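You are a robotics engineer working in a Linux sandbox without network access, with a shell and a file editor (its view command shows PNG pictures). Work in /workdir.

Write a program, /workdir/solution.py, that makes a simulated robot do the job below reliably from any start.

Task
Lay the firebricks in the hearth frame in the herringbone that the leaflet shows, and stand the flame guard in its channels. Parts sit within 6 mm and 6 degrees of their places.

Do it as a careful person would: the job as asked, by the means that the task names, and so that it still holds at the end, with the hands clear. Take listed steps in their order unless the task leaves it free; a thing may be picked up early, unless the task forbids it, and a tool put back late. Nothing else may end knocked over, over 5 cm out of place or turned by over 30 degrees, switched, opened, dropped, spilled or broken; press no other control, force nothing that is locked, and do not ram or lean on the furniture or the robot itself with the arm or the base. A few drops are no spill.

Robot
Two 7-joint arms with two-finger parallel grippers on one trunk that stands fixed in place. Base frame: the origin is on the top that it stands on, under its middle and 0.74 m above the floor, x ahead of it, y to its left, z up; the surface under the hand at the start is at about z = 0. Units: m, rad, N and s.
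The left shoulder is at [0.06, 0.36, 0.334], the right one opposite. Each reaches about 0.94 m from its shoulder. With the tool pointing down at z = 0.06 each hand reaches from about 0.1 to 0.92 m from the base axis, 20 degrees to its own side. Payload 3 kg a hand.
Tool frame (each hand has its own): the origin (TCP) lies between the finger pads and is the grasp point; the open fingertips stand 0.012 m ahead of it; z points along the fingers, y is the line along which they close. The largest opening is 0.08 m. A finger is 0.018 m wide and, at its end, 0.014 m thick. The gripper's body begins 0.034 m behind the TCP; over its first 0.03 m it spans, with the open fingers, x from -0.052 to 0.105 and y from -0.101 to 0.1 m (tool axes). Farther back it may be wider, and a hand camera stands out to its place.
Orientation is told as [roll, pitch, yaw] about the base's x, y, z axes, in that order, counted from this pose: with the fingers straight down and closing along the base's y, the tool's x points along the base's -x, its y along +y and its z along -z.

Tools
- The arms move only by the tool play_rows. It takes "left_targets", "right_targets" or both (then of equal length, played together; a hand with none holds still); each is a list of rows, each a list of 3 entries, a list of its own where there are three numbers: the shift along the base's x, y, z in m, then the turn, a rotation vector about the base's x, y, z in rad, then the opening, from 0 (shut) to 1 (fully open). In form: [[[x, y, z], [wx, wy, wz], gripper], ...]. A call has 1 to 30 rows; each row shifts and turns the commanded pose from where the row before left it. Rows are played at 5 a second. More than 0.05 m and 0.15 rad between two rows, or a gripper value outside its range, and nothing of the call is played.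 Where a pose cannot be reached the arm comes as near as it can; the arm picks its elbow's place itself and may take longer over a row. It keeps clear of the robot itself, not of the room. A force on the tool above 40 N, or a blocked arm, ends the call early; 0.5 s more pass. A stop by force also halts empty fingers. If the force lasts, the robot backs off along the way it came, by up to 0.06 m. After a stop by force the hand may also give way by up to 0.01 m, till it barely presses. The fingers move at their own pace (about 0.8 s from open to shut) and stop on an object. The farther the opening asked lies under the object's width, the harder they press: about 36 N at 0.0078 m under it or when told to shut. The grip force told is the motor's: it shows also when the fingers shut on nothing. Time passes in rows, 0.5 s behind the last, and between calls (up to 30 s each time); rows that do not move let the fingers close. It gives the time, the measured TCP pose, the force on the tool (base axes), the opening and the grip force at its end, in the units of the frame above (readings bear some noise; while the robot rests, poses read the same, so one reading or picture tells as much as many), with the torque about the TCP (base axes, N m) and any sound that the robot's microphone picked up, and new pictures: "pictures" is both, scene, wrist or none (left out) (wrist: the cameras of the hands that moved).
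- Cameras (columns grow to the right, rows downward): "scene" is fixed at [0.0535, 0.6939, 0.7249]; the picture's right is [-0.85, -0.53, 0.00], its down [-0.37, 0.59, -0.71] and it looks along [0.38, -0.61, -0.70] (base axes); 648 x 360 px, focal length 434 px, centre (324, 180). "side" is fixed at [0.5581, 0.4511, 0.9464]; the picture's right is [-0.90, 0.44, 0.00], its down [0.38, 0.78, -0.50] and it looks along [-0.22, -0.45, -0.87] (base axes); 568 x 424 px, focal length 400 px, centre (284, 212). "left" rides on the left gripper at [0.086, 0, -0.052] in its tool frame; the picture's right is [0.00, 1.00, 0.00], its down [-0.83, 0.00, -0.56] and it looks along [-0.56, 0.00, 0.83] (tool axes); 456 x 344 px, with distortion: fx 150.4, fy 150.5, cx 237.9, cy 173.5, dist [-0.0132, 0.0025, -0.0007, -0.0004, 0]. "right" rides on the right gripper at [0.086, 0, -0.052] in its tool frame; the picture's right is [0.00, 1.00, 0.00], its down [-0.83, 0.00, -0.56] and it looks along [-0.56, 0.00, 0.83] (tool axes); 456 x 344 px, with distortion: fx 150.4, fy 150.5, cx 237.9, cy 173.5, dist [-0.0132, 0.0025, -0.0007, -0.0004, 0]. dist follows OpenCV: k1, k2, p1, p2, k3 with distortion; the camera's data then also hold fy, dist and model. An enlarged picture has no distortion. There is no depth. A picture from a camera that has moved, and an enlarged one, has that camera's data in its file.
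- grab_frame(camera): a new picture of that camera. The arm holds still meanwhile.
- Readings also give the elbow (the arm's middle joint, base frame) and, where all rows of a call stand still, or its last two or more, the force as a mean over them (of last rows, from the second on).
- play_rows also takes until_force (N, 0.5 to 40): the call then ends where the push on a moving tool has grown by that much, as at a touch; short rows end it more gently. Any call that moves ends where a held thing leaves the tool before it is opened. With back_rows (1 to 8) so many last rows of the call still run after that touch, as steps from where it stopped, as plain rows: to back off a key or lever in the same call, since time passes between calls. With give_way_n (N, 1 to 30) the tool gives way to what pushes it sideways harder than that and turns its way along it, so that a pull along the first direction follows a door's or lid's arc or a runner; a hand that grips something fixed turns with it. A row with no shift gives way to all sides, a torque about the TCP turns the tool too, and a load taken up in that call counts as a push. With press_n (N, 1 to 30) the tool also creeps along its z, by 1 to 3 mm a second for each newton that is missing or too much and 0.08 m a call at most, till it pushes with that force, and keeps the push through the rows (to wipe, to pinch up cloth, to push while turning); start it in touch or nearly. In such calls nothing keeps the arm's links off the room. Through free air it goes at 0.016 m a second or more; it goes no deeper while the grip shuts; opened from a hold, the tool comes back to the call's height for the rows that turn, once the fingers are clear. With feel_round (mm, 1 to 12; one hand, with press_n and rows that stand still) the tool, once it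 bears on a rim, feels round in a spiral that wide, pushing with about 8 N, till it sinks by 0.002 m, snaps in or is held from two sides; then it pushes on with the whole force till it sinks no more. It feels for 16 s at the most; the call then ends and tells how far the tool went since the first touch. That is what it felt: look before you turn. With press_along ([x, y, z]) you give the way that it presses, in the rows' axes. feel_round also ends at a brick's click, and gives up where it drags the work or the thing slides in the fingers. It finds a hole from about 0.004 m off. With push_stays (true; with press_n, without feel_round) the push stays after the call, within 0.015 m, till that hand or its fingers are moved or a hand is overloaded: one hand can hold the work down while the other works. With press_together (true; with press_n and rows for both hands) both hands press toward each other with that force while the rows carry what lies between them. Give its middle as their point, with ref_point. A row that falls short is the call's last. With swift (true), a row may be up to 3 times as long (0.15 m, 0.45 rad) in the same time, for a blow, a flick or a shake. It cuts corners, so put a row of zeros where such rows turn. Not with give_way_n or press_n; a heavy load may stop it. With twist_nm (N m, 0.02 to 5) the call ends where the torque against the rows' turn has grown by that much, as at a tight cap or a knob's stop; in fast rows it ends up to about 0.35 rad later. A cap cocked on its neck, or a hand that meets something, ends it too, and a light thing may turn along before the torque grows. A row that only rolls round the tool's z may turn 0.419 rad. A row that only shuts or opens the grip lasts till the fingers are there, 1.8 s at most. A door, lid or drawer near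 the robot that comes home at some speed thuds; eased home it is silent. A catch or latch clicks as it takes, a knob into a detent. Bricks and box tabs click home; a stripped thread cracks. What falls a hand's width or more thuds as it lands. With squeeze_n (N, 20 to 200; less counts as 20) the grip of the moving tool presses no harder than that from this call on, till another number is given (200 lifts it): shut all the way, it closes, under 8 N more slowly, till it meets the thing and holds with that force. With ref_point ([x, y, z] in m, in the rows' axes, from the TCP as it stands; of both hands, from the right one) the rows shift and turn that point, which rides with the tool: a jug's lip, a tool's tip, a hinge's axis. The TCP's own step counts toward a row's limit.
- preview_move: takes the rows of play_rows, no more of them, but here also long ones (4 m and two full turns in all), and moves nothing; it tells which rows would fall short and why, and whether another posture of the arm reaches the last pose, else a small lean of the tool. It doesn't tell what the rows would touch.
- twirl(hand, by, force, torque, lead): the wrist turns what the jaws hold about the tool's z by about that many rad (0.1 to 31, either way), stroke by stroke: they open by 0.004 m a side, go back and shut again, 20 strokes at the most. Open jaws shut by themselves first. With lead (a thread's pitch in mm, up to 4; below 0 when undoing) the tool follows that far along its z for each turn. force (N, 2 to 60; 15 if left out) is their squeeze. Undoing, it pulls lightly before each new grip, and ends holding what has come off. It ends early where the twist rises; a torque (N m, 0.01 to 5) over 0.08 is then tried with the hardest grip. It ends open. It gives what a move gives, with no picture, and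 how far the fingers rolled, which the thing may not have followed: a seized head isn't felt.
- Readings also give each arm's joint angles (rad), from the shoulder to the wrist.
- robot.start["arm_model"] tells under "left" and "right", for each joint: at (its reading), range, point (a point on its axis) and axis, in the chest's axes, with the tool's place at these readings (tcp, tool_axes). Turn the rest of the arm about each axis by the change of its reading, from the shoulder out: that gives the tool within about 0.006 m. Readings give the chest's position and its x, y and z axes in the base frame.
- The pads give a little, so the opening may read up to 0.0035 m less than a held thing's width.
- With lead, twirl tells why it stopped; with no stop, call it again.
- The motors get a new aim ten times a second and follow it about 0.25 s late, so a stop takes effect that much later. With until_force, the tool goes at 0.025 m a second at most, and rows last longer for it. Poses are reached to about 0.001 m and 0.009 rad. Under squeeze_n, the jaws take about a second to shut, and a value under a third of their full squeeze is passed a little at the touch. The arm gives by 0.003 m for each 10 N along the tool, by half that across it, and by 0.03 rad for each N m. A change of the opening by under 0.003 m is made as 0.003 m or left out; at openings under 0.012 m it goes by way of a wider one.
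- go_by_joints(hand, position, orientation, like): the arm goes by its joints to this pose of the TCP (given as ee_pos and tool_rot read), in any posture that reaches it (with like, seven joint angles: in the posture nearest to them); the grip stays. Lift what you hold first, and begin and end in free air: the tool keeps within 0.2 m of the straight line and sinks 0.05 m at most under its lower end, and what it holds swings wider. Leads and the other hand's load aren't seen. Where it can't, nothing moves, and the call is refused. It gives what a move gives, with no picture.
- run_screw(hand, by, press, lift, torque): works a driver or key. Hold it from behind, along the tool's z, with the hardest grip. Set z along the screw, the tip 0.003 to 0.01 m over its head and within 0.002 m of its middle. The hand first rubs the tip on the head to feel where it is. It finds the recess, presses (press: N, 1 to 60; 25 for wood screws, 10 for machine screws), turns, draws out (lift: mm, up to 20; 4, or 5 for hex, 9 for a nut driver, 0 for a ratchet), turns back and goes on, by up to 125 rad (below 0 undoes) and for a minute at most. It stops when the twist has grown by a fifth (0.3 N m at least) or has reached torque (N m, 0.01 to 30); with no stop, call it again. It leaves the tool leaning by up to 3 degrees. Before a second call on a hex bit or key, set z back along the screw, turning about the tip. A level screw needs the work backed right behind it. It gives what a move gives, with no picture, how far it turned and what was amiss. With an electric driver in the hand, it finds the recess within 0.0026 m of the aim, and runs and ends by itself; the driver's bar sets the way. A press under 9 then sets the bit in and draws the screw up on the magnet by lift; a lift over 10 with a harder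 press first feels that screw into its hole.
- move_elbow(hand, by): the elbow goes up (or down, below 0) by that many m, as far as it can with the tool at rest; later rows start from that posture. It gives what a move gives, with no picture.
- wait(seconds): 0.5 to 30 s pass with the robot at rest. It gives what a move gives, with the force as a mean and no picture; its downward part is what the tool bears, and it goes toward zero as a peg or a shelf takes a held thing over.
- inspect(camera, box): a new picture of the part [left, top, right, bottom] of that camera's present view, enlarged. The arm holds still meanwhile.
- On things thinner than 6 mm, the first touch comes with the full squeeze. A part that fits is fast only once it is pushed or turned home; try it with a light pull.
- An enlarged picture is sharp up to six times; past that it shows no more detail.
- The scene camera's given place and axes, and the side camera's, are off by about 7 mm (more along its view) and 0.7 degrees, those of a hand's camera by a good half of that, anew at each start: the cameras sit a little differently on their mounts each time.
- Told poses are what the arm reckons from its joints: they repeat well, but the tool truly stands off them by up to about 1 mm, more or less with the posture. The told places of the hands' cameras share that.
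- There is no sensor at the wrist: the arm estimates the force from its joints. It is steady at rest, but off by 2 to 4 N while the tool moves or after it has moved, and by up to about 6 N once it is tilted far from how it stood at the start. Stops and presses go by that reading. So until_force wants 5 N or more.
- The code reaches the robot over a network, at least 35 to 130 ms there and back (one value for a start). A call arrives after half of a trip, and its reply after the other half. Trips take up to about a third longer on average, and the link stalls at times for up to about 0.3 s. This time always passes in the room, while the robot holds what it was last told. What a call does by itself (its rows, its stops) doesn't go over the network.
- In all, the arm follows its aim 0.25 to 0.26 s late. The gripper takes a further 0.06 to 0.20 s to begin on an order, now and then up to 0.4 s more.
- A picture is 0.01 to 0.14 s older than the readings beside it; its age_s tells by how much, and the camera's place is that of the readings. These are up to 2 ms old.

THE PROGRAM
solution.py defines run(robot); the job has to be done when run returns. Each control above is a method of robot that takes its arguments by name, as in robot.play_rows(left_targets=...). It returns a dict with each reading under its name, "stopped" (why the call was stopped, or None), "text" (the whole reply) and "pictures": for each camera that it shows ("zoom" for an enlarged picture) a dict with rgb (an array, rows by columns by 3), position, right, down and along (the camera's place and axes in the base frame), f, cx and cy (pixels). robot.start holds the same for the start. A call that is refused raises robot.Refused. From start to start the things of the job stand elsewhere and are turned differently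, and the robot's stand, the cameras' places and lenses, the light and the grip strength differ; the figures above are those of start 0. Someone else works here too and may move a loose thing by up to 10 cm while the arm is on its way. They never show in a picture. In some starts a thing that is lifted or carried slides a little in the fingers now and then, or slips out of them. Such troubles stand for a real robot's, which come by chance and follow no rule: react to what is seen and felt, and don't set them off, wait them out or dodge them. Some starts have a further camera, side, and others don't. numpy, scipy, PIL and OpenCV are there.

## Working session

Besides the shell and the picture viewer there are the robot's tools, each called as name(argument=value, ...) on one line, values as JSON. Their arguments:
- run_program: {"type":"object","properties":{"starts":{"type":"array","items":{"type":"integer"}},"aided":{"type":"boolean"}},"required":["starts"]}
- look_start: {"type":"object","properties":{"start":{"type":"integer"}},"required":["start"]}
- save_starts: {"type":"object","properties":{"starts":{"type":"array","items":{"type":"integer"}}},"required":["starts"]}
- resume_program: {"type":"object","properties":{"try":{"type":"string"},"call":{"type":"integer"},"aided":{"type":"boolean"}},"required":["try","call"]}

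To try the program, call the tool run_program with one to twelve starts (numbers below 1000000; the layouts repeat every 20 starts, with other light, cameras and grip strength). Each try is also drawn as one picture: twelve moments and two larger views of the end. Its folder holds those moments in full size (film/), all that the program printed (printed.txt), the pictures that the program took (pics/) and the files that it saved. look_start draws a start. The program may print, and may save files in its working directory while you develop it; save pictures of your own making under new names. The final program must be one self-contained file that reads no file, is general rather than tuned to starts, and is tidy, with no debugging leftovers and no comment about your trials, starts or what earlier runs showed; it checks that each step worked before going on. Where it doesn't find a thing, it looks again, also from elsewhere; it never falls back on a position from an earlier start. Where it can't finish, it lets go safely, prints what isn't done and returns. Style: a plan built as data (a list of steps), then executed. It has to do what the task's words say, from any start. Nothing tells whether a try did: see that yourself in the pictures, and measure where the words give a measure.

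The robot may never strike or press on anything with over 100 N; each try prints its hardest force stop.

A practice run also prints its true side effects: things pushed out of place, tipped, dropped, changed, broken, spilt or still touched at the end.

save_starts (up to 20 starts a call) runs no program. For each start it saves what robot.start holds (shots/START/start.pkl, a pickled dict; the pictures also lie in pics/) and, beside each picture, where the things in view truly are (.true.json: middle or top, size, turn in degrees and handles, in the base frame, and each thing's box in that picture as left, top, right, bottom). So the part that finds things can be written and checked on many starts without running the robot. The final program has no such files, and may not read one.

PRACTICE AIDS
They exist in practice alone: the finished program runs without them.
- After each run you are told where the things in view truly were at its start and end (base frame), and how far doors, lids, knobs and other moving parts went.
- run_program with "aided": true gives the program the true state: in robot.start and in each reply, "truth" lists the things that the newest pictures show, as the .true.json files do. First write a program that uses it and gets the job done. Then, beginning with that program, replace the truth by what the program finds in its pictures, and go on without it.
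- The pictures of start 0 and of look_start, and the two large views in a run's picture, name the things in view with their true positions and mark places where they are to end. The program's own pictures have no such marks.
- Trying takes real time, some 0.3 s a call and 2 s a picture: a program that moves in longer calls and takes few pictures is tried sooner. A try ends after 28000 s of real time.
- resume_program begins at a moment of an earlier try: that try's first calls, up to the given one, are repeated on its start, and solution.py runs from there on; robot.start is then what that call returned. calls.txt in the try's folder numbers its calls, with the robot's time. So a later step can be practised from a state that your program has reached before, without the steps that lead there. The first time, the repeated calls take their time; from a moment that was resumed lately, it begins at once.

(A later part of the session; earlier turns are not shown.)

```bash
cd /workdir && cat src/i_bricks.py
```

```text
# ---------------------------------------------------------------------------------- laying bricks

GRIP_GAP, RELEASE_GAP = 0.061, 0.056        # openings on the way to a brick, and to let it go
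RIM_GAP = 0.02                              # the opening round the frame's rim
LOOK_HEIGHT, SLIDE_HEIGHT = 0.028, 0.016    # heights of a brick over its seat: above the others, and between them but above the rim
SAFE_DROP, MOST_DROP = 0.0105, 0.0165       # how far a brick is let fall where the fingers have no room beside it
STEEP = 0.85                                # the tilt from which a brick counts as standing on a side
JOINT = 0.0007                              # the gap aimed at between bricks
IN_FINGERS = np.array([0.004, 0.001, 0.003, 0.012, 0.08, 0.012])


@dataclass
class Grip:
    """How to take a brick: `turn` makes the fingers close along its y, `tool` is the tool's pose in that frame, `gap` the opening.

    The hand comes down `aside` of the middle. An `upright` grip takes no notice of the brick's tilt.
    A grip `by_faces` is for a brick that stands on a side.
    """
    cost: float
    brick: Body
    turn: np.ndarray
    tool: np.ndarray
    aside: float = 0.0
    gap: float = GRIP_GAP
    upright: bool = False
    by_faces: bool = False

    @property
    def pose(self):
        turned = self.brick.pose @ self.turn
        return (levelled(turned) if self.upright else turned) @ pose((0, self.aside, 0)) @ self.tool

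    @property
    def approach(self):
        """The pose from which the fingers go straight down the brick's sides."""
        return shifted(self.pose, 0.018 * (UP if self.upright else (self.brick.pose @ self.turn)[:3, 1 if self.by_faces else 2]))


def tool_on_brick(along, depth, pitch=0.0, skew=0.0):
    return flat_pose(along, 0, HALF_HEIGHT - depth, skew) @ pose(turn=(0, pitch, 0)) @ pose((0, 0, FINGERTIP)) @ FINGERS_DOWN


def grips_of(brick):
    """The grips with which a brick can be laid."""
    if tilt_of(brick.pose) > STEEP:
        return
    spare = brick.half[0] - 0.0125 - 0.007 * (brick.cells - 1)
    spots = np.linspace(-spare, spare, 2 * brick.cells + 1)
    for turn, depth, along, pitch, aside in itertools.product(
            half_turns(brick), (0.008, 0.0055), spots, (0, 0.2, -0.2, 0.4, -0.4), (0, 0.003, -0.003)):
        cost = 300 * (0.008 - depth) + 20 * abs(along) + 2 * abs(pitch) + 100 * abs(aside) + 2 * tilt_of(brick.pose)
        yield Grip(cost, brick, turn, tool_on_brick(along, depth, pitch), aside)


def rough_grips_of(brick):
    """Grips that only serve to move a brick. They may be skewed against it, and they reach below the edges of one that leans."""
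    for turn, along, pitch in itertools.product(
            half_turns(brick), np.array([0, -0.013, 0.013, -0.026, 0.026]) * (brick.cells - 1), (0, 0.3, -0.3, 0.55, 0.8)):
        cost, lean = 30 * abs(along) + 2 * abs(pitch), (brick.pose @ turn)[2, 1]
        if lean > np.sin(STEEP - 0.1):
            for yaw in (0, np.pi):
                tool = inverse(ON_SIDE) @ flat_pose(0, 0, 0, yaw) @ tool_on_brick(along, 0.004, pitch)
                yield Grip(cost, brick, turn, tool, gap=0.04, by_faces=True)
        for skew in (0, -0.2, 0.2, -0.35, 0.35, -0.5, 0.5) * int(tilt_of(brick.pose) < STEEP):
            gap = min(2 * brick.half[1] / np.cos(skew) + 0.018 * np.tan(abs(skew)) + 0.013 + 0.01 * abs(lean), MAX_OPENING)
            tool = tool_on_brick(along, max(0.013, 0.006 + 0.026 * abs(lean)), pitch, skew)
            yield Grip(cost + 5 * abs(skew), brick, turn, tool, gap=gap, upright=True)


def room_beside(brick, things):
    return max(finger_boxes(GRIP_GAP).at(brick.pose @ turn @ tool_on_brick(0, 0.008)).gap_to(things) for turn in half_turns(brick))


class Layer(Worker):
    """Takes loose bricks and lays them in the frame."""

    def lay(self, place):
        """Lays a brick at the place. Where that cannot be done yet, moves a brick to a free spot: one that lies on the hearth,
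        one of the right kind that cannot be held for laying, or one that is in the way of those."""
        loose, hearth = self.scene.loose, OVER_HEARTH.at(self.scene.frame.pose)
        strays = [brick for brick in loose if brick.boxes.gap_to(hearth) < 0]
        fitting = [brick for brick in strays or loose if brick.cells == place.cells]
        bricks = strays or fitting
        neighbours = [other for other in loose if other not in bricks and other.boxes.gap_to(boxes_of(bricks)) < 0.03]
        if not bricks:
            raise Trouble("no brick of that kind is to be seen")
        for group, target, limit in ((fitting, place, EASY), (bricks, None, EASY), (fitting, place, np.inf), (bricks, None, np.inf),
                                     (neighbours, None, np.inf)):
            grips = [grip for brick in group for grip in (*grips_of(brick), *(() if target else rough_grips_of(brick)))]
            if choice := self.choose(grips, target, limit):
                hand, grip = choice
                taken = self.take(hand, grip)
                if taken and target:
                    self.bring(hand, place)
                elif taken:
                    self.put_aside(hand)
                return
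        self.drag(self.ways_home(strays) + self.ways_clear(bricks, room_beside))

    def ways_home(self, bricks):
        """Ways (cost, brick, shift) to slide bricks that lie in the frame, flat or caught on an edge, into the open places next to them."""
        ways = []
        for brick, place in itertools.product(bricks, self.survey.places):
            seat = self.scene.frame.pose @ place.pose
            shift = (seat[:3, 3] - brick.position + 0.01 * brick.pose[:3, 2]) * (1, 1, 0)
            if (place not in self.scene.laid and place.cells == brick.cells and distance(seat, brick.pose) < 0.025
                    and tilt_of(brick.pose) < 0.35 and abs(wrap(yaw_of(seat) - yaw_of(brick.pose), place.cells * np.pi / 2)) < 0.3):
                ways.append((-0.3, brick, shift + 0.002 * unit(shift)))
        return ways

    # ---- choosing

    def room_for(self, grip):
        return hand_boxes(grip.gap).at(grip.pose).gap_to(self.scene.obstacles(grip.brick))

    def drop_for(self, seated, brick):
        """How far above the tool pose `seated` the brick has to be let go for the hand to touch nothing; None if too far."""
        hand, things = hand_boxes(RELEASE_GAP), self.scene.obstacles(brick)
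        return next((drop for drop in np.arange(0.0005, MOST_DROP, 0.0005) if hand.at(raised(seated, drop)).gap_to(things) > 0.0013), None)

    def ways_in(self, hand, place, brick, tool):
        """The ways (cost, turn, goal, then) to let a brick into the place, with the tool at that pose in the brick's frame."""
        ways = []
        for turn in half_turns(brick):
            seated = self.scene.frame.pose @ place.pose @ turn @ tool
            drop = self.drop_for(seated, brick)
            if drop is not None:
                goal, then = raised(seated, LOOK_HEIGHT), [raised(seated, drop)]
                ways.append((hand.effort(goal, then) + 400 * max(0.0, drop - SAFE_DROP), turn, goal, then))
        return ways

    def choose(self, grips, place, limit):
        """The hand and grip that most easily take a brick and lay it at the place, if one is given; None if the effort passes the limit."""
        best, lowest, placing = None, np.inf, {}
        for grip in sorted(grips, key=lambda grip: grip.cost):
            if grip.cost >= lowest:
                break
            room, tool = self.room_for(grip), grip.pose
            cost = grip.cost + 400 * max(0.0, 0.005 - room)
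            if room < 0.0015 or hand_boxes(grip.gap).at(raised(tool, HOVER)).gap_to(self.scene.room) < 0.012:
                continue
            for hand in self.hands:
                setbacks = sum(0.7 * (1 + (angle(tool, old) < 0.15))
                               for other, old in self.tried if other is hand and distance(tool, old) < 0.04)
                if cost + setbacks >= lowest or setbacks >= limit:
                    continue
                key = hand.side, grip.tool.tobytes()
                if place and key not in placing:
                    placing[key] = min((way[0] for way in self.ways_in(hand, place, grip.brick, grip.tool)), default=np.inf)
                effort = hand.effort(raised(tool, HOVER), [tool]) + setbacks
                total = cost + placing.get(key, 0.0) + effort + 0.3 * hand.parked
                if total < lowest and effort < limit:
                    best, lowest = (hand, grip), total
        return best

    # ---- taking

    def take(self, hand, grip):
        """Takes the brick up. Tells whether it did, which it does not if a close look shows that this grip will not do."""
        scene, brick = self.scene, grip.brick
        self.tried.append((hand, grip.pose))
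        hand.other.park()
        hand.gap = grip.gap
        hand.travel([(raised(grip.pose, HOVER), [grip.pose])])
        views, expected = hand.views(brick.boxes.grown(0.015).corners()), brick.pose
        near = [other for other in scene.loose if other.boxes.gap_to(brick.boxes) < 0.03]
        fit_edges(views, {other: LOOSE / (1 if other is brick else 3) for other in near}, scene.hiders(*near), 0.005)
        try_rolling(views, brick, scene.hiders(brick))
        if not is_brick(views, brick, scene.hiders(brick)):
            raise Trouble("the brick is not where it was")
        if angle(brick.pose, expected) > 0.25 or self.room_for(grip) < 0.0005 or not hand.allowed([grip.approach, grip.pose]):
            return False
        hand.move(grip.approach, 0.01)
        hand.feel_to(grip.pose)
        hand.shut()
        if not 2 * brick.half[2 if grip.by_faces else 1] - 0.005 < hand.opening < grip.gap - 0.008:
            raise Trouble("the fingers have not closed on the brick")
        self.tried.pop()
        brick.pose = brick.pose @ grip.turn
        hand.load, hand.held = brick, inverse(grip.tool)
        hand.move(raised(hand.pose, HOVER), 0.01)
        return True

    def check_hold(self, hand, views):
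        """Measures how the brick sits in the fingers."""
        brick = hand.load
        hiders = self.scene.hiders(brick)
        slid = [hand.pose @ pose((x, 0, z), (0, turn, 0)) @ hand.held
                for x, z, turn in itertools.product((-0.01, 0, 0.01), (0, 0.004), (-0.3, -0.15, 0, 0.15, 0.3))]
        refit(views, brick, slid, IN_FINGERS, hiders, 0.004)
        if not is_brick(views, brick, hiders):
            raise Trouble("the brick is not in the fingers as it should be")
        hand.hold(brick)

    # ---- laying

    def aim(self, place, joint):
        """Where the brick is to lie, a joint's width from its neighbours and the rim, and the way in which it is free to stand off."""
        into_frame = inverse(self.scene.frame.pose)
        spot, free = np.array(place.pose), np.zeros(3)
        for axis in (0, 1):
            limits = {}
            for sign in (-1, 1):
                faces = [(sign * brick.boxes.at(into_frame).corners()[:, axis]).min()
                         for other, brick in self.scene.laid.items() if place.borders(other, axis, sign)]
                free[axis] += sign * (not faces)
                if abs(sign * place.centre[axis] + place.half[axis] - INSIDE[axis]) < 0.002:
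                    faces.append(INSIDE[axis])
                if faces:
                    limits[sign] = sign * (min(faces) - (place.half[axis] - 0.0005) - joint)
            if len(limits) == 2:
                spot[axis, 3] = np.mean(list(limits.values()))
            elif axis == 1 and limits:
                spot[axis, 3], = limits.values()
            else:
                spot[axis, 3] = np.clip(spot[axis, 3], limits.get(-1, -1), limits.get(1, 1))
        return self.scene.frame.pose @ spot, self.scene.frame.pose[:3, :3] @ free

    def bring(self, hand, place):
        scene, brick = self.scene, hand.load
        self.check_hold(hand, hand.views(brick.boxes.corners()))
        ways = self.ways_in(hand, place, brick, inverse(hand.held))
        ways = [way for way in ways if way[0] < min(other[0] for other in ways) + 0.5]
        turn = ways[hand.travel([way[2:] for way in ways])][1]
        joint = JOINT
        for _ in range(7):
            views = hand.views(brick.boxes.grown(0.02).corners())
            self.check_hold(hand, views)
            self.survey.follow_hearth(views)
            spot, free = self.aim(place, joint)
            seated = spot @ turn @ inverse(hand.held)
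            drop = self.drop_for(seated, brick)
            if drop is None:
                raise Trouble("the hand has no room at the place")
            above = shifted(seated, 0.0035 * free + LOOK_HEIGHT * UP)
            if distance(hand.pose, above) > 0.007 or angle(hand.pose, above) > 0.03:
                hand.move(above, 0.01)
                continue
            try:
                self.let_in(hand, above, seated, drop)
                break
            except Trouble:
                if not hand.load:
                    raise
                joint = min(joint + 0.001, 0.003)
                hand.move(raised(hand.pose, above[2, 3] - hand.pose[2, 3]), 0.005)
        else:
            raise Trouble("the brick does not go into its place")
        hand.open(RELEASE_GAP)
        brick.pose = spot @ turn
        hand.move(raised(hand.pose, HOVER), 0.01)
        views = hand.views(brick.boxes.grown(0.02).corners())
        self.survey.follow_hearth(views)
        if not self.survey.is_seated(views, place, brick):
            raise Trouble("the brick does not lie flat at its place")
        scene.loose.remove(brick)
        scene.laid[place] = brick

    @staticmethod
    def let_in(hand, above, seated, drop):
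        """Lowers the brick beside its neighbours, slides it up to them and lowers it as far as the fingers can go."""
        hand.settle(above)
        hand.feel_to(raised(above, SLIDE_HEIGHT - LOOK_HEIGHT))
        hand.feel_to(raised(seated, SLIDE_HEIGHT))
        hand.settle(raised(seated, SLIDE_HEIGHT))
        hand.feel_to(raised(seated, drop))

    # ---- making room

    def lack_of_room(self):
        """By how much the frame has to come toward the robot for the hand to be clear of the leaflet at all open places."""
        frame, leaflet = self.scene.frame.pose, LEAFLET.at(self.scene.leaflet.pose)
        tools = [[frame @ place.pose @ turn @ tool_on_brick(0, 0.008) for turn in half_turns(new_brick(place.cells, np.eye(4)))]
                 for place in self.survey.places if place not in self.scene.laid] + [[frame @ GUARD_IN_FRAME @ GUARD_GRIP]]
        return next((pull for pull in np.arange(0, 0.04, 0.005) if all(any(
            HAND_BODY.at(shifted(tool, (-pull, 0, 0))).gap_to(leaflet) > 0.002 for tool in ways) for ways in tools)), 0.04)

    def pull_frame(self):
        """Pinches the frame's near rim and draws it away from the leaflet."""
        scene, pull = self.scene, (-self.lack_of_room() - 0.004, 0, 0)
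        rims = [scene.frame.pose @ flat_pose(0, 0, 0, k * np.pi / 2) @ pose((0, INSIDE[1 - k % 2] + 0.002, BOARD_TOP + 0.001))
                for k in range(4)]
        rim = min(rims, key=lambda rim: rim[0, 3])
        tools = [rim @ flat_pose(along, 0, FINGERTIP, yaw) @ FINGERS_DOWN for along in (0, -0.05, 0.05) for yaw in (0, np.pi)]
        ways = [(raised(tool, 0.05), [tool, shifted(tool, pull)]) for tool in tools
                if hand_boxes(RIM_GAP).at(tool).gap_to(scene.obstacles(scene.frame)) > 0][:2]
        hand = min(self.hands, key=lambda hand: min((hand.effort(*way) for way in ways), default=np.inf))
        hand.other.park()
        hand.gap = RIM_GAP
        _, (tool, pulled) = ways[hand.travel(ways)]
        hand.feel_to(tool)
        hand.shut()
        if not 0.001 < hand.opening < 0.008:
            raise Trouble("the fingers have not closed on the frame's rim")
        hand.feel_to(pulled, 25)
        hand.open(RIM_GAP)
        hand.move(raised(hand.pose, 0.05), 0.01)
        for body in (scene.frame, *scene.laid.values()):
            body.pose = shifted(body.pose, pull)
        self.survey.frame_known = False
```

```bash
cd /workdir && cat src/g_hand.py src/hh_worker.py src/k_run.py
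```

```text
# ---------------------------------------------------------------------------------- moving the hands

@dataclass
class Scene:
    """What is known of the room and of the things in it. `wall` is the side wall's y; `laid` gives the brick at each filled place."""
    wall: float
    leaflet: Body = None
    frame: Body = None
    holders: Body = None
    guard: Body = None
    guard_waits: bool = False               # in its holders
    guard_taken: bool = False               # out of them
    guard_stands: bool = False              # in the frame's channels
    loose: list = field(default_factory=list)
    laid: dict = field(default_factory=dict)

    @property
    def room(self):
        room = TABLE + TRUNK + SIDE_WALL.at(pose((0, self.wall, 0)))
        return room + (LEAFLET + BACK_WALL).at(self.leaflet.pose) if self.leaflet else room

    def things(self, *without):
        things = [self.frame, self.holders, self.guard, *self.loose, *self.laid.values()]
        return boxes_of(thing for thing in things if thing and thing not in without)

    def obstacles(self, *without):
        return self.room + self.things(*without)

    def hiders(self, *without):
        """What may stand in a camera's way."""
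        return self.leaflet.boxes + self.things(*without)


def glide(a, b, step=0.04, long_way=False):
    """The poses of the rows that lead from a to b."""
    swing = wrap(yaw_of(b) - yaw_of(a))
    swing -= long_way * np.copysign(2 * np.pi, swing)
    lean = turn_between(a, flat_pose(0, 0, 0, -swing) @ b)
    count = int(max(distance(a, b) / step, (abs(swing) + np.linalg.norm(lean)) / 0.13)) + 1
    return [flat_pose(*(a[:3, 3] + t * (b[:3, 3] - a[:3, 3])), t * swing) @ pose(turn=t * lean) @ shifted(a, -a[:3, 3])
            for t in np.arange(1, count + 1) / count]


def hand_boxes(opening):
    return HAND_BODY + finger_boxes(opening)


class Hand:
    """One arm with its gripper and camera. `load` is the body that it holds, `held` that body's pose in the tool frame."""

    def __init__(self, robot, side, readings, scene):
        self.robot, self.side, self.readings, self.scene = robot, side, readings, scene
        chest = pose(readings["chest position"])
        chest[:3, :3] = np.array(readings["chest axes"]).T
        self.arm = Arm(readings["arm_model"][side], chest)
        self.lens = readings["pictures"][side]
        self.cast = float(np.median(redness_of(self.lens["rgb"])))
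        self.mount, self.stance = Correction(), Correction()
        self.rest = tool_pose(0.40, self.arm.shoulder[1], 0.45)
        self.resting = min(self.arm.postures(self.rest), key=self.strain)
        self.calibrated = False
        self.other = self.load = self.held = None
        self.gap = MAX_OPENING

    @property
    def pose(self):
        result = pose(self.readings[f"{self.side}_ee_pos"])
        result[:3, :3] = Rotation.from_euler("xyz", self.readings[f"{self.side}_tool_rot"]).as_matrix()
        return result @ FINGERS_DOWN

    @property
    def joints(self):
        return np.array(self.readings[f"{self.side}_joint angles"])

    @property
    def opening(self):
        return self.readings[f"{self.side}_opening"]

    @property
    def shell(self):
        """The hand and its load, in the tool frame."""
        return hand_boxes(max(self.gap, self.opening)) + (self.load.shape.at(self.held) if self.load else Boxes())

    # ---- looking

    def look(self, points=None, margin=6):
        """A picture of all that the camera sees, or one enlarged to these points."""
        size = np.array(self.lens["rgb"].shape[1::-1])
        box = [0, 0, *size]
        if points is not None:
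            local = apply(inverse(self.pose @ CAMERA @ self.mount.pose), points)
            pixels = self.lens["f"] * local[:, :2] / np.maximum(local[:, 2:], 0.01) + (self.lens["cx"], self.lens["cy"])
            low, high = (pixels.min(0) - margin).clip(0, size), (pixels.max(0) + margin).clip(0, size)
            half = size / 2 * np.clip(((high - low) / size).max(), 1 / 6, 1)
            middle = ((low + high) / 2).clip(half, size - half)
            box = [*(middle - half), *(middle + half)]
        picture = self.robot.inspect(camera=self.side, box=[int(round(v)) for v in box])["pictures"]["zoom"]
        return View(picture, self.cast, self.mount, self.stance, (finger_boxes(self.opening).grown(0.0015) + PALM).at(self.pose))

    def views(self, points):
        return [self.look(), self.look(points)]

    # ---- single moves

    def command(self, control, **arguments):
        try:
            reply = control(**arguments)
        except self.robot.Refused as refusal:
            raise Refusal(f"the {self.side} arm refuses a move: {refusal}") from refusal
        self.readings.update(reply)
        self.stance = Correction()
        if self.load:
            self.load.pose = self.pose @ self.held
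        stopped = reply["stopped"] or ""
        if self.load and ("left the tool" in stopped or self.opening < 0.001):
            self.load = None
            raise Trouble(f"the {self.side} hand has lost what it held")
        if stopped:
            raise (Touch if "force" in stopped else Trouble)(f"the {self.side} hand was {stopped}")

    def rows(self, path):
        return {f"{self.side}_targets": [[(b[:3, 3] - a[:3, 3]).tolist(), turn_between(a, b).tolist(), self.gap / MAX_OPENING]
                                         for a, b in zip([self.pose] + path, path)]}

    def follow(self, path, **options):
        for first in range(0, len(path), 30):
            part = path[first:first + 30]
            self.command(self.robot.play_rows, **self.rows(part), **options)
            if distance(self.pose, part[-1]) > 0.006 or angle(self.pose, part[-1]) > 0.05:
                raise Trouble(f"the {self.side} arm fell short")

    def move(self, goal, step=0.02, **options):
        self.follow(glide(self.pose, goal, step) + [goal], **options)

    def settle(self, goal):
        """Takes out what is left of a move's error."""
        for _ in range(3):
            if distance(self.pose, goal) > 0.0003 or angle(self.pose, goal) > 0.003:
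                self.move(goal, 0.005)

    def feel_to(self, goal, force=12):
        """Moves slowly, so that a touch stops the hand gently."""
        self.move(goal, 0.003, until_force=force)

    def touch(self, farthest, force=7, step=0.002):
        """Moves until the hand, or what it holds, bears on something. Tells whether it did."""
        try:
            self.move(farthest, step, until_force=force)
        except Touch:
            return True
        return False

    def open(self, gap):
        self.gap, self.load = gap, None
        self.follow([self.pose] * 2)

    def shut(self):
        self.gap = 0.0
        self.follow([self.pose] * 2)

    def set_down(self):
        """Lowers the load until it bears on something, lets it go and backs away."""
        self.touch(raised(self.pose, -self.load.boxes.corners()[:, 2].min() - 0.004))
        self.open(min(self.opening + 0.016, MAX_OPENING))
        self.move(backed(self.pose, 0.04), 0.01)

    def hold(self, body):
        self.load, self.held = body, inverse(self.pose) @ body.pose

    # ---- postures and routes

    def slack(self, joints, others=None):
        """The room that postures have to spare toward the arm itself, the other arm and the room."""
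        arm, balls = self.arm, self.arm.balls(joints)
        other = self.other.arm.balls(self.other.joints if others is None else others)
        outer = (arm.links >= 2) & (arm.links <= 7)
        return np.min([arm.own_gap(joints, balls) - 0.029, arm.gap_to_balls(joints, balls, other, self.other.arm.radii) - 0.03,
                       (self.scene.room.distance_to(balls[..., outer, :]) - arm.radii[outer]).min(-1) - 0.025], 0)

    def strain(self, joints):
        """How awkward postures are: about 0.5 with the elbow up, 1 with the arm stretched, 2 with the wrist turned over."""
        ends = np.minimum(joints - self.arm.low, self.arm.high - joints)
        cramp = np.maximum(0.25 - ends, 0).sum(-1) + np.maximum(0.9 - joints[..., 3], 0)
        return 0.3 * np.abs(joints[..., 2]) + 0.6 * np.abs(joints[..., 4]) + 2 * cramp

    def track(self, joints, path, others=None):
        """The postures along a path from these joints; None where the arm cannot follow it freely."""
        postures = self.arm.track(joints, path) if path else joints[None]
        if postures is None:
            return None
        slack = self.slack(np.vstack([joints, postures]), others)
        return postures if slack.min() > min(0.0, slack[0] - 0.002) else None

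    def postures(self, goal, then=(), others=None):
        """Pairs (effort, posture) at the goal from which the arm can go on along `then`, the easiest first."""
        joints = self.arm.postures(goal)
        slack = self.slack(joints, others) if len(joints) else np.zeros(0)
        efforts, last = self.strain(joints) + 20 * np.maximum(0.015 - slack, 0), np.inf
        for k in sorted(np.flatnonzero(slack > 0), key=lambda k: efforts[k])[:40]:
            if np.abs(joints[k] - last).max() > 0.15:
                last = joints[k]
                if self.track(last, list(then), others) is not None:
                    yield efforts[k], last

    def effort(self, goal, then=()):
        """How awkward it is to be at the goal and go on along `then` while the other arm rests; infinite if it cannot be done."""
        return next(self.postures(goal, then, self.other.resting), [np.inf])[0]

    def allowed(self, path):
        """Asks the robot whether it can follow the path."""
        thinned = path[::-1 - len(path) // 30][::-1]
        return not path or "fall short" not in self.robot.preview_move(**self.rows(thinned))["text"]

    def routes(self, goal):
        """Paths to the goal, up, across and down, on which the hand and its load touch nothing; the lowest first."""
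        start, shell, things = self.pose, self.shell, self.scene.obstacles(self.load)
        step = 0.025 if self.load else 0.04
        for height, detour, long_way in itertools.product((0.0, 0.075, 0.095, 0.125, 0.18, 0.32), (False, True), (False, True)):
            a, b = (raised(end, max(0.0, height - end[2, 3])) for end in (start, goal))
            across = glide(a, b, step, long_way)
            if detour:
                middle = across[len(across) // 2]
                middle = shifted(middle, (0.37 - middle[0, 3], 0, 0))
                across = glide(a, middle, step) + glide(middle, b, step)
            if all(shell.at(tool).gap_to(things) > 0.009 for tool in across[::-1] + [a]):
                yield glide(start, a, 0.02) + [a] + across + [b] + glide(b, goal, 0.025)

    def sweep(self, start, goal):
        """Postures by way of which the arm gets from one posture to another untouched; None if the search finds none."""
        shell, things = self.shell, self.scene.obstacles(self.load)
        least_slack = min(0.0, self.slack(np.array([start, goal])).min()) - 0.004
        least_gap = min(0.015, *(shell.at(self.arm.forward(end)).gap_to(things) - 0.002 for end in (start, goal)))

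        def free(a, b):
            between = np.linspace(a, b, int(np.abs(b - a).max() / 0.05) + 2)
            return (self.slack(between).min() > least_slack
                    and all(shell.at(tool).gap_to(things) > least_gap for tool in self.arm.forward(between)))

        if least_gap < 0.005:
            return None
        dice, trees, found = np.random.default_rng(0), ([[start]], [[goal]]), [start, goal] if free(start, goal) else None
        for n in range(0 if found else 400):
            branch = trees[n % 2][dice.integers(len(trees[n % 2]))]
            step = dice.normal((0, -0.15, 0, -0.15, 0, 0, 0), 0.25) + dice.uniform(0, 0.4) * ((goal, start)[n % 2] - branch[-1])
            branch = branch + [np.clip(branch[-1] + step, self.arm.low + 0.08, self.arm.high - 0.08)]
            if free(*branch[-2:]):
                trees[n % 2].append(branch)
                nearest = min(trees[1 - n % 2], key=lambda other: np.linalg.norm(other[-1] - branch[-1]))
                if free(branch[-1], nearest[-1]):
                    found = (branch + nearest[::-1])[::(1, -1)[n % 2]]
                    break
        stops = []
        while found and len(found) > 1:
            skip = next(k for k in range(len(found) - 1, 0, -1) if k == 1 or free(found[0], found[k]))
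            stops += list(np.linspace(found[0], found[skip], int(np.abs(found[skip] - found[0]).max() / 0.9) + 2)[1:])
            found = found[skip:]
        return stops or None

    def swing(self, posture):
        """Rises clear of the things and goes by the joints into the posture. Tells whether there was a way."""
        climbs = [glide(self.pose, shifted(self.pose, (outward, 0, 0.03)), 0.01) for outward in (0.0, 0.03)]
        for climb in [[]] + climbs if self.pose[2, 3] > 0.12 else climbs + [[]]:
            start = self.track(self.joints, climb)
            stops = start is not None and self.sweep(start[-1], posture)
            if stops and self.allowed(climb):
                self.follow(climb)
                break
        else:
            return False
        for stop in stops:
            tool = self.arm.forward(stop)
            orientation = Rotation.from_matrix((tool @ FINGERS_DOWN)[:3, :3]).as_euler("xyz")
            try:
                self.command(self.robot.go_by_joints, hand=self.side, position=tool[:3, 3].tolist(),
                             orientation=orientation.tolist(), like=stop.tolist())
            except Refusal:
                return False
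        return True

    def travel(self, choices):
        """Goes to one of the choices (goal, then), so that the arm can go on along `then`. Gives that choice's index."""
        best = {k: found for k, choice in enumerate(choices) for found in itertools.islice(self.postures(*choice), 1)}
        order = sorted(best, key=lambda k: 2 * best[k][0] + 0.3 * abs(best[k][1][6] - self.joints[6]))
        for k in order:
            goal, then = choices[k]
            for path in itertools.islice(self.routes(goal), 8):
                postures = self.track(self.joints, path + list(then))
                if postures is not None and self.strain(postures[len(path) - 1]) < best[k][0] + 0.6 and self.allowed(path + list(then)):
                    self.follow(path)
                    return k
        for k, above in itertools.product(order, (0.03, 0.0, 0.08)):
            goal, then = choices[k]
            descent = glide(raised(goal, above), goal, 0.015)
            for _, posture in itertools.islice(self.postures(raised(goal, above), descent + list(then)), 3):
                if self.swing(posture) and self.allowed(descent + list(then)):
                    self.follow(descent)
                    return k
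        raise Trouble(f"the {self.side} arm finds no way")

    def go(self, goal):
        self.travel([(goal, ())])

    @property
    def parked(self):
        return np.abs(self.joints - self.resting).max() < 0.1

    def park(self):
        """Takes the arm out of the other's way, always in the same posture."""
        if not self.parked and not self.swing(self.resting):
            self.go(self.rest)


# ---------------------------------------------------------------------------------- moving things out of the way

HOVER = 0.035                               # height over a grip from which the hand looks
EASY = 1.4                                  # the effort up to which the wrist is not turned over


class Worker:
    """What the work on the bricks and that on the guard have in common."""

    def __init__(self, survey):
        self.survey, self.scene, self.hands = survey, survey.scene, (survey.left, survey.right)
        self.tried = []                     # hands and tool poses with which taking a thing has not worked
        self.drags = []

    def put_aside(self, hand):
        """Sets what the hand holds down on a free spot near the middle of the hand's board.

        A brick that is held by its faces is set down leaning, so that it settles flat.
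        """
        body, tool, middle = hand.load, inverse(hand.held), self.survey.board_middle(hand)
        roll = np.pi / 2 if body is self.scene.guard else 1.03
        lie = resting(body, min((pose(turn=(sign * roll, 0, 0)) for sign in (0, -1, 1)), key=lambda lie: (lie @ tool)[2, 2]), 0.0)
        things = self.scene.things(body) + self.scene.leaflet.boxes
        spots = [flat_pose(*(middle + (x, y, 0)), yaw) @ lie for x in np.arange(-0.09, 0.16, 0.03) for y in np.arange(-0.3, 0.31, 0.03)
                 for yaw in np.arange(4) * np.pi / 2]
        hand.other.park()
        for spot in sorted(spots, key=lambda spot: np.linalg.norm(spot[:3, 3] - middle) + 0.02 * angle(spot, body.pose)):
            above, low = raised(spot @ tool, HOVER), raised(spot @ tool, -BOARD_TOP - 0.002)
            if (body.shape.at(spot).gap_to(things) > 0.03 and hand_boxes(MAX_OPENING).at(low).gap_to(things) > 0.01
                    and hand.effort(above, [low]) < EASY):
                hand.travel([(above, [low])])
                hand.set_down()
                self.survey.parts_known = False
                return
        raise Trouble("there is no free spot to set it down")

    def ways_clear(self, bodies, room):
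        """Ways (cost, body, shift) to draw one of the bodies to where `room(body)`, the room for a grip, is enough."""
        ways = []
        for body, heading, length in itertools.product(bodies, np.arange(16) * np.pi / 8, (0.025, 0.05)):
            shift = length * flat_pose(0, 0, 0, yaw_of(body.pose) + heading)[:3, 0]
            things = self.scene.things(body) + self.scene.leaflet.boxes
            gaps = [body.shape.at(shifted(body.pose, share * shift)).gap_to(things) for share in (0, 0.3, 0.6, 1)]
            if min(gaps) > min(gaps[0], 0) - 0.002:
                moved = replace(body, pose=shifted(body.pose, shift))
                strayed = min(np.linalg.norm((self.survey.board_middle(hand) - moved.position)[:2]) for hand in self.hands)
                ways.append((strayed + 50 * max(0.0, 0.01 - room(moved, things)), body, shift))
        return ways

    def drag(self, choices):
        """Presses the fingertips on a body that leaves them no room for a grip, and draws it along the best of the ways."""
        for _, body, shift in sorted(choices, key=lambda choice: choice[0] + 0.2 * sum(old @ choice[2] > 0 for old in self.drags)):
            top = body.position[2] + body.half.min() / np.abs(body.pose[2, body.half.argmin()]).clip(0.5)
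            tools = [tool_pose(*body.position[:2], top + FINGERTIP, yaw_of(body.pose) + k * np.pi / 2) for k in range(4)]
            ways = [(raised(tool, HOVER), [tool, shifted(tool, shift)]) for tool in tools
                    if min(HAND_BODY.at(at).gap_to(self.scene.obstacles(body)) for at in (tool, shifted(tool, shift))) > 0.003]
            efforts = {hand: min((hand.effort(*way) for way in ways), default=np.inf) for hand in self.hands}
            if min(efforts.values()) < np.inf:
                break
        else:
            raise Trouble("there is no room to take it, nor to draw it clear")
        self.drags.append(shift)
        hand = min(efforts, key=efforts.get)
        hand.other.park()
        hand.gap = 0.012
        _, (tool, _) = ways[hand.travel(ways)]
        if not hand.touch(raised(tool, -0.008)):
            raise Trouble("it is not where it was")
        hand.command(hand.robot.play_rows, **hand.rows([hand.pose] * 5 + glide(hand.pose, shifted(hand.pose, shift), 0.003)), press_n=18)
        hand.command(hand.robot.play_rows, **hand.rows(glide(hand.pose, raised(hand.pose, HOVER + 0.01), 0.01)))
        body.pose = shifted(body.pose, shift)
        self.survey.frame_known = self.survey.parts_known = False


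# ---------------------------------------------------------------------------------- the plan

TRIES = 6


@dataclass
class Step:
    """A step is tried until it is done. If it is `vital`, the job ends where it keeps failing; otherwise it is left out."""
    name: str
    done: Callable[[], bool]
    action: Callable[[], None]
    vital: bool = False
    failures: int = 0


class Job:
    """The hands, what is known of the scene, and the workers that act on it."""

    def __init__(self, robot):
        readings = dict(robot.start)
        self.scene = Scene(wall=min(NEAREST_WALL, readings["right_ee_pos"][1] - 0.135))
        self.hands = left, right = [Hand(robot, side, readings, self.scene) for side in HANDS]
        left.other, right.other = right, left
        self.survey = Survey(self.scene, left, right)
        self.layer, self.fitter = Layer(self.survey), Fitter(self.survey)

    def is_laid(self, number):
        return number < len(self.survey.places) and self.survey.places[number] in self.scene.laid

    def lay(self, number):
        self.layer.lay(self.survey.places[number])

    def has_room(self):
        return self.survey.parts_known and not self.layer.lack_of_room()

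    def recover(self):
        """Frees the hands after a step went wrong; everything is then looked for anew."""
        scene = self.scene
        self.survey.frame_known = self.survey.parts_known = False
        for hand in sorted(self.hands, key=lambda hand: bool(hand.load)):
            if hand.load:
                with suppress(Trouble):
                    hand.feel_to(raised(hand.pose, max(0.0, 0.04 - hand.load.boxes.corners()[:, 2].min())), 25)
                    self.layer.put_aside(hand)
            with suppress(Trouble):
                if hand.load:
                    hand.set_down()
                elif hand.gap == 0:
                    hand.open(min(hand.opening + 0.008, MAX_OPENING))
                if hand.pose[2, 3] < 0.09 or hand.shell.at(hand.pose).gap_to(scene.things()) < 0.01:
                    hand.move(backed(hand.pose, 0.04), 0.01)

    def withdraw(self):
        for hand in self.hands:
            hand.park()


def make_plan(job):
    survey = job.survey
    return [
        Step("read the leaflet", lambda: bool(survey.places), survey.read_leaflet, vital=True),
        Step("find the frame", lambda: survey.frame_known, survey.find_frame, vital=True),
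        *[Step(f"calibrate the {hand.side} camera", lambda hand=hand: hand.calibrated, partial(survey.calibrate, hand), vital=True)
          for hand in job.hands],
        Step("find the side wall", lambda: survey.wall_known, survey.find_wall, vital=True),
        Step("find the parts", lambda: survey.parts_known, survey.find_parts, vital=True),
        Step("make room for the hand", job.has_room, job.layer.pull_frame),
        *[Step(f"lay brick {n + 1}", partial(job.is_laid, n), partial(job.lay, n)) for n in range(sum(BRICKS.values()))],
        Step("stand the guard", lambda: job.scene.guard_stands, job.fitter.stand),
        Step("check the hearth", lambda: survey.checked, survey.check_hearth),
        Step("withdraw the hands", lambda: all(hand.parked for hand in job.hands), job.withdraw),
    ]


def run(robot):
    job = Job(robot)
    plan = make_plan(job)
    for _ in range(TRIES * len(plan)):
        step = next((step for step in plan if not step.done() and (step.vital or step.failures < TRIES)), None)
        if not step or step.failures == TRIES:
            break
        try:
            step.action()
        except Exception as trouble:        # whatever went wrong, the hands have to be freed
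            print(f"{step.name}: {trouble}")
            job.recover()
        step.failures = 0 if step.done() else step.failures + 1
    with suppress(Trouble):
        job.withdraw()
    undone = [step.name for step in plan if not step.done()]
    print("Not done: " + ", ".join(undone) if undone else "The hearth is finished.")
```

```bash
cd /workdir && cat src/d_things.py && sed -n '/^ *\[60[0-9]\]/,$p' runs/043_start69/out.txt | cut -c1-220 | head -90
```

```text
# ---------------------------------------------------------------------------------- the things

CELL, COLUMNS, ROWS = 0.050, 5, 4
BRICKS = {2: 8, 1: 4}                       # how many there are of each length in cells
HALF_HEIGHT = 0.011
BOARD_TOP = 0.008
FLAT, ON_SIDE = np.eye(4), pose(turn=(np.pi / 2, 0, 0))
INSIDE = np.array([0.126, 0.101])           # half the room within the frame's rim
FLOOR = 0.004                               # top of the frame's plate
SEAT = FLOOR + HALF_HEIGHT
POST_HEIGHT = 0.026
CHANNEL_Y = 0.115
POSTS = Boxes.spanning((-0.114, -0.098, -0.0053, 0.0053, 0, POST_HEIGHT), (0.098, 0.114, -0.0053, 0.0053, 0, POST_HEIGHT))
RIM_STEPS = ((0.126, 0.101, 0.003, (FLOOR, 0.013)), (0.128, 0.103, 0.002, (0.013, 0.016)))      # inner x and y, thickness, heights
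RIM = Boxes.spanning(*[span for s in (-1, 1) for x, y, more, z in RIM_STEPS
                       for span in ((s * x, s * (x + more), -y - more, y + more, *z), (-x - more, x + more, s * y, s * (y + more), *z))])
FRAME = Boxes.spanning((-0.1295, 0.1295, -0.1045, 0.1225, 0, FLOOR)) + RIM + POSTS.at(pose((0, CHANNEL_Y, FLOOR)))
OVER_HEARTH = Boxes.spanning((-0.13, 0.13, -0.105, 0.122, FLOOR, 0.1))
GUARD = Boxes.spanning((-0.110, 0.110, -0.0015, 0.0015, -0.030, 0.030))
GUARD_IN_POSTS = pose((0, 0, 0.030))
GUARD_IN_FRAME = pose((0, CHANNEL_Y, FLOOR)) @ GUARD_IN_POSTS
LEAFLET_LEAN = pose((0, 0, 0.003), (0, 0.53, 0))
SHEET = Boxes.spanning((0, 0.002, -0.210, 0.210, 0, 0.300)).at(LEAFLET_LEAN)
LEAFLET = Boxes.spanning((-0.003, 0.05, -0.215, 0.215, 0, 0.305)).at(LEAFLET_LEAN)              # with its prop, and room to spare
PANEL = apply(LEAFLET_LEAN, [(0, y, z) for z in (0.025, 0.095) for y in (-0.1072, -0.195)])     # the plan of the hearth
TABLE = Boxes.spanning((-0.1, 1, -1, 1, -0.1, BOARD_TOP))
SIDE_WALL = Boxes.spanning((-0.5, 1, -0.3, 0, 0, 1.5))          # from its face
BACK_WALL = Boxes.spanning((0.18, 0.5, -1, 1, 0, 1.5))          # from the leaflet
NEAREST_WALL = -0.53                        # until it has looked round, the right arm keeps inside this y
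TRUNK = Boxes.spanning((-0.12, 0.085, -0.05, 0.05, 0, 0.2), (-0.04, 0.04, -0.04, 0.04, 0.2, 0.6))


@dataclass(eq=False)
class Body:
    """A rigid thing made of boxes. `finish` is "clay", "iron" or "mirror"; `match`, `contrast` and `seen` come from its last fit."""
    shape: Boxes
    pose: np.ndarray
    finish: str
    match: float = 0.0
    contrast: float = 0.0
    seen: int = 0

    @property
    def boxes(self):
        return self.shape.at(self.pose)

    @property
    def half(self):
        return self.shape.halves[0]

    @property
    def cells(self):
        return int(round(2 * self.half[0] / CELL))

    @property
    def position(self):
        return self.pose[:3, 3]


def new_brick(cells, at):
    return Body(Boxes([np.eye(4)], [(cells * CELL / 2 - 0.0005, CELL / 2 - 0.0005, HALF_HEIGHT)]), at, "clay")


def half_turns(body):
    """The turns about its upright that leave a brick or the guard looking the same."""
    count = 4 if body.cells == 1 else 2
    return [flat_pose(0, 0, 0, 2 * np.pi * k / count) for k in range(count)]


def resting(body, at, ground):
    """The pose `at`, raised or lowered so that the body's lowest corner is on the ground."""
    return raised(at, ground - body.shape.at(at).corners()[:, 2].min())


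def right_way_up(guard):
    """The guard's pose, taken so that its z and its y do not point down."""
    return max((guard.pose @ pose(turn=np.pi * axis) for axis in np.eye(4, 3)), key=lambda a: a[2, 1] + a[2, 2])


def unrolled(guard_pose):
    """The pose of a lying guard without a roll too slight for the cameras to tell."""
    roll = np.arctan2(guard_pose[2, 2], guard_pose[2, 1])
    return guard_pose @ pose(turn=(roll * (abs(roll) < 0.08), 0, 0))


def boxes_of(bodies):
    return sum((body.boxes for body in bodies), Boxes())


@dataclass(frozen=True)
class Place:
    """The cells of one brick. Seen with the channels at the back, columns count from the left and rows from the front."""
    column: int
    row: int
    columns: int
    rows: int

    @property
    def cells(self):
        return self.columns * self.rows

    @property
    def half(self):
        return np.array([self.columns, self.rows]) * CELL / 2

    @property
    def centre(self):
        return np.array([self.column - COLUMNS / 2, self.row - ROWS / 2]) * CELL + self.half

    @property
    def pose(self):
        return flat_pose(*self.centre, SEAT, np.pi / 2 * (self.rows > 1))

    def borders(self, other, axis, sign):
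        """Whether the other place adjoins this one on that side."""
        apart, reach = other.centre - self.centre, self.half + other.half
        return abs(sign * apart[axis] - reach[axis]) < 0.001 and abs(apart[1 - axis]) < reach[1 - axis] - 0.001

    def __str__(self):
        return f"the {'long' if self.cells == 2 else 'square'} brick at column {self.column + 1}, row {self.row + 1}"


def laying_order(places):
    """Row by row from the front, as in the leaflet; within a row away from the bricks that are already there."""
    order, rest = [], list(places)
    while rest:
        order.append(min(rest, key=lambda place: (
            place.row, *(not any(place.borders(other, 0, sign) for other in order) for sign in (-1, 1)), place.column)))
        rest.remove(order[-1])
    return order


[604] let_in drop 9.0 miss [-0.7 -0.   0. ] [ 1.1  4.3 -2.2] F[-1.1, -2.4, -1.1] 8s
[608] follow_hearth (345.4,55.6,0.5 y-16.9 t0.1) m1.00/128 err[-1.   0.2  0.5] 0.1/0.1 0s
[608] is_seated True off(-1.5,0.1,0.0 y-0.1 t0.0) 1(365.7,127.9,15.4 y-17.0 t0.1) m1.00/191 err[-0.3  0.9  0.4] 0.0/0.1 0s
[608] lay ==== the long brick at column 4, row 4
[608] choose None 6s
[608] choose ROUGH right cost 3.49 room 5.2 brick (206.3,282.3,17.9 y53.3 t6.4) tool (16.1,-1.7,9.5 y151.4 t17.2) aside 0.0 7s
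[612] swing True left -> [-0.1 -0.7  0.1  2.4  0.   1.4 -0. ] off 0.010 7s
[616] take TROUBLE the brick is not where it was
[616] lay TROUBLE the brick is not where it was
[621] find_frame (346.8,55.2,-0.6 y-16.9 t0.1) m0.96/109 err[ 0.4 -0.2 -0.6] 0.1/0.1 5s
[639] swing True right -> [-0.1 -0.7  0.1  2.4  0.   1.4 -0. ] off 0.024 2s
[647] find_guard (510.7,-266.3,37.8 y90.2 t0.2) m0.93/251 err[ 0.7 -1.3 -0.2] 0.2/0.2 waits True truth [([0.51, -0.265, 0.038], -90.0, 0, [0.008, 0.068])] 8s
[647] follow_hearth (346.8,55.2,-0.1 y-17.0 t0.1) m0.98/238 err[ 0.4 -0.2 -0.1] 0.0/0.1 1s
[647] is_seated True off(0.1,-1.1,0.0 y-179.9 t0.0) 2(252.9,4.3,14.8 y163.1 t0.1) m0.99/173 err[-0.1  0.3 -0.2] 0.1/0.1 0s
[647] is_seated True off(-0.2,-1.5,0.0 y-0.2 t0.0) 1(324.2,-17.9,14.8 y-17.1 t0.1) m0.97/150 err[ 1.2  0.1 -0.2] -0.1/0.1 0s
[647] is_seated True off(-0.7,-1.1,0.0 y-179.1 t0.0) 2(380.8,-8.2,14.9 y-106.1 t0.1) m0.98/228 err[ 0.8 -0.2 -0.1] -0.1/0.1 0s
[647] is_seated True off(1.6,-3.1,-0.0 y0.3 t0.0) 1(421.1,-49.2,14.9 y-16.6 t0.1) m0.99/115 err[ 0.1 -2.2 -0.1] -0.6/0.1 0s
[647] is_seated True off(-1.2,-1.3,0.0 y-179.8 t0.0) 2(443.3,24.5,15.0 y-106.8 t0.1) m1.00/183 err[ 1.3 -0.5 -0. ] 0.2/0.1 0s
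[647] is_seated True off(-0.5,-0.5,0.0 y0.1 t0.0) 2(314.9,38.2,14.8 y-16.9 t0.1) m1.00/246 err[ 0.9  0.2 -0.2] 0.1/0.1 0s
[647] is_seated True off(-1.0,1.5,0.0 y0.2 t0.0) 2(249.4,83.9,14.8 y73.2 t0.1) m1.00/236 err[-0.6  0.9 -0.2] -0.8/0.1 0s
[647] is_seated True off(-0.1,0.9,0.0 y0.1 t0.0) 2(312.7,117.7,14.9 y73.2 t0.1) m0.96/190 err[ 0.7 -0.3 -0.1] 0.2/0.1 0s
[647] is_seated True off(0.6,0.0,0.0 y0.6 t0.0) 2(378.5,71.7,14.9 y-16.4 t0.1) m0.99/188 err[ 0.5 -0.3 -0.1] -0.4/0.1 0s
[647] is_seated True off(-1.3,0.2,-0.0 y-0.0 t0.0) 1(367.4,127.5,14.9 y-17.0 t0.1) m1.00/129 err[ 1.4  0.5 -0.1] -0.0/0.1 0s
[647] find_parts laid 10 loose 2 wall -0.550 guard (510.7,-266.3,37.8 y90.2 t0.2) m0.93/251 err[ 0.7 -1.3 -0.2] 0.2/0.2
      (140.4,238.6,12.3 y54.7 t0.3) 2 m1.00
      (209.7,402.4,18.4 y51.4 t12.4) 1 m0.99 28s
[647] lay ==== the long brick at column 4, row 4
[647] choose None 8s
[647] choose None 6s
[647] choose None 6s
[647] choose None 4s
[647] choose None 0s
[647] drag TROUBLE there is no room to take it, nor to draw it clear
[647] lay TROUBLE there is no room to take it, nor to draw it clear
[648] swing True left -> [-0.1 -0.7  0.1  2.4  0.   1.4 -0. ] off 0.022 13s
[652] find_frame (346.5,55.1,0.2 y-17.0 t0.1) m0.96/109 err[ 0.2 -0.3  0.2] -0.0/0.1 17s
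[670] swing True right -> [-0.1 -0.7  0.1  2.4  0.   1.4 -0. ] off 0.010 2s
[678] find_guard (510.0,-268.5,37.7 y91.0 t1.4) m0.95/217 err[ 0.  -3.5 -0.3] 1.0/1.4 waits True truth [([0.51, -0.265, 0.038], -90.0, 0, [0.008, 0.068])] 10s
[678] follow_hearth (346.7,55.2,-0.3 y-17.0 t0.1) m0.98/243 err[ 0.3 -0.1 -0.3] 0.0/0.1 1s
[678] is_seated True off(-0.3,-1.1,0.0 y-180.0 t0.0) 2(252.4,4.4,14.5 y163.1 t0.1) m0.98/180 err[-0.6  0.4 -0.5] 0.1/0.1 0s
[678] is_seated True off(-0.2,-1.7,0.0 y-0.2 t0.0) 1(324.1,-18.1,14.6 y-17.2 t0.1) m0.99/165 err[ 1.1 -0.1 -0.4] -0.2/0.1 0s
[678] is_seated True off(-0.8,-1.2,0.0 y-179.2 t0.0) 2(380.8,-8.3,14.7 y-106.1 t0.1) m0.98/198 err[ 0.8 -0.3 -0.3] -0.1/0.1 0s
[678] is_seated True off(1.8,-3.3,0.0 y0.3 t0.0) 1(421.2,-49.3,14.7 y-16.6 t0.1) m0.99/116 err[ 0.2 -2.3 -0.3] -0.6/0.1 0s
[678] is_seated True off(-1.2,-1.5,0.0 y-179.8 t0.0) 2(443.4,24.4,14.8 y-106.7 t0.1) m1.00/185 err[ 1.4 -0.6 -0.2] 0.3/0.1 0s
[678] is_seated True off(-0.5,-0.6,0.0 y0.0 t0.0) 2(314.8,38.2,14.6 y-16.9 t0.1) m1.00/244 err[ 0.8  0.2 -0.4] 0.1/0.1 0s
[678] is_seated True off(-1.0,1.5,0.0 y-0.2 t0.0) 2(249.3,83.9,14.5 y72.9 t0.1) m1.00/229 err[-0.7  0.9 -0.5] -1.1/0.1 0s
[678] is_seated True off(0.0,1.0,0.0 y0.2 t0.0) 2(312.5,118.0,14.7 y73.2 t0.1) m0.94/181 err[ 0.5 -0.  -0.3] 0.2/0.1 0s
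[678] is_seated True off(0.7,0.0,0.0 y0.8 t0.0) 2(378.5,71.7,14.7 y-16.2 t0.1) m0.99/161 err[ 0.5 -0.3 -0.3] -0.2/0.1 0s
[678] is_seated True off(-1.2,0.2,0.0 y-0.1 t0.0) 1(367.5,127.5,14.7 y-17.1 t0.1) m1.00/128 err[ 1.5  0.5 -0.3] -0.1/0.1 0s
[678] find_parts laid 10 loose 2 wall -0.550 guard (510.0,-268.5,37.7 y91.0 t1.4) m0.95/217 err[ 0.  -3.5 -0.3] 1.0/1.4
      (140.0,238.4,11.8 y54.4 t1.6) 2 m1.00
      (210.0,402.2,18.5 y51.1 t12.4) 1 m0.98 33s
[678] lay ==== the long brick at column 4, row 4
[678] choose None 12s
[678] choose None 5s
[678] choose None 7s
[678] choose None 5s
[678] choose None 0s
[678] drag TROUBLE there is no room to take it, nor to draw it clear
[678] lay TROUBLE there is no room to take it, nor to draw it clear
[679] swing True left -> [-0.1 -0.7  0.1  2.4  0.   1.4 -0. ] off 0.003 11s
[683] find_frame (346.5,55.0,-0.0 y-17.0 t0.0) m0.96/109 err[ 0.2 -0.4 -0. ] -0.0/0.0 15s
[701] swing True right -> [-0.1 -0.7  0.1  2.4  0.   1.4 -0. ] off 0.010 2s
[709] find_guard (510.9,-265.9,37.7 y90.0 t0.2) m0.94/250 err[ 0.9 -0.9 -0.3] 0.0/0.2 waits True truth [([0.51, -0.265, 0.038], -90.0, 0, [0.008, 0.068])] 16s
[709] follow_hearth (346.5,55.2,-0.3 y-16.9 t0.1) m0.98/243 err[ 0.1 -0.3 -0.3] 0.1/0.1 1s
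[709] is_seated True off(-0.0,-1.0,-0.0 y-180.0 t0.0) 2(252.6,4.3,14.5 y163.1 t0.1) m1.00/175 err[-0.4  0.3 -0.5] 0.1/0.1 0s
[709] is_seated True off(-0.3,-3.2,0.0 y0.0 t0.0) 1(323.4,-19.6,14.6 y-16.9 t0.1) m1.00/168 err[ 0.4 -1.6 -0.4] 0.1/0.1 0s
[709] is_seated True off(-0.7,-1.1,-0.0 y-179.2 t0.0) 2(380.6,-8.2,14.7 y-106.1 t0.1) m0.98/201 err[ 0.6 -0.2 -0.3] -0.1/0.1 0s
[709] is_seated True off(1.7,-3.2,0.0 y0.4 t0.0) 1(421.0,-49.3,14.7 y-16.6 t0.1) m1.00/115 err[ 0.  -2.3 -0.3] -0.6/0.1 0s
[709] is_seated True off(-1.2,-1.4,0.0 y-179.8 t0.0) 2(443.2,24.4,14.8 y-106.8 t0.1) m1.00/185 err[ 1.2 -0.6 -0.2] 0.2/0.1 0s
[709] is_seated True off(-0.6,-0.5,0.0 y0.0 t0.0) 2(314.6,38.2,14.6 y-16.9 t0.1) m1.00/245 err[ 0.6  0.2 -0.4] 0.1/0.1 0s
[709] is_seated True off(-0.9,1.5,0.0 y0.1 t0.0) 2(249.1,83.9,14.6 y73.2 t0.1) m1.00/234 err[-0.9  0.9 -0.4] -0.8/0.1 0s
[709] is_seated True off(0.1,0.8,0.0 y0.2 t0.0) 2(312.4,117.8,14.7 y73.2 t0.1) m0.96/180 err[ 0.4 -0.2 -0.3] 0.2/0.1 0s
[709] is_seated True off(0.6,0.1,0.0 y0.7 t0.0) 2(378.3,71.6,14.8 y-16.3 t0.1) m0.99/159 err[ 0.3 -0.4 -0.2] -0.3/0.1 0s
[709] is_seated True off(-1.2,0.3,0.0 y-0.1 t0.0) 1(367.2,127.5,14.8 y-17.1 t0.1) m1.00/128 err[ 1.2  0.5 -0.2] -0.1/0.1 0s
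[709] find_parts laid 10 loose 2 wall -0.550 guard (510.9,-265.9,37.7 y90.0 t0.2) m0.94/250 err[ 0.9 -0.9 -0.3] 0.0/0.2
      (139.9,238.3,11.7 y54.5 t1.6) 2 m1.00
      (210.1,402.3,18.6 y51.1 t12.9) 1 m1.00 38s
[709] lay ==== the long brick at column 4, row 4
[709] choose None 10s
[709] choose None 7s
[709] choose None 10s
[709] choose None 5s
[709] choose None 0s
[709] drag TROUBLE there is no room to take it, nor to draw it clear
[709] lay TROUBLE there is no room to take it, nor to draw it clear
[710] swing True left -> [-0.1 -0.7  0.1  2.4  0.   1.4 -0. ] off 0.007 11s
[714] find_frame (346.3,54.8,0.4 y-17.0 t0.0) m0.96/109 err[-0.  -0.6  0.4] -0.0/0.0 16s
[732] swing True right -> [-0.1 -0.7  0.1  2.4  0.   1.4 -0. ] off 0.010 2s
[740] find_guard (511.1,-266.1,37.9 y90.1 t0.7) m0.94/251 err[ 1.1 -1.1 -0.1] 0.1/0.7 waits True truth [([0.51, -0.265, 0.038], -90.0, 0, [0.008, 0.068])] 8s
```

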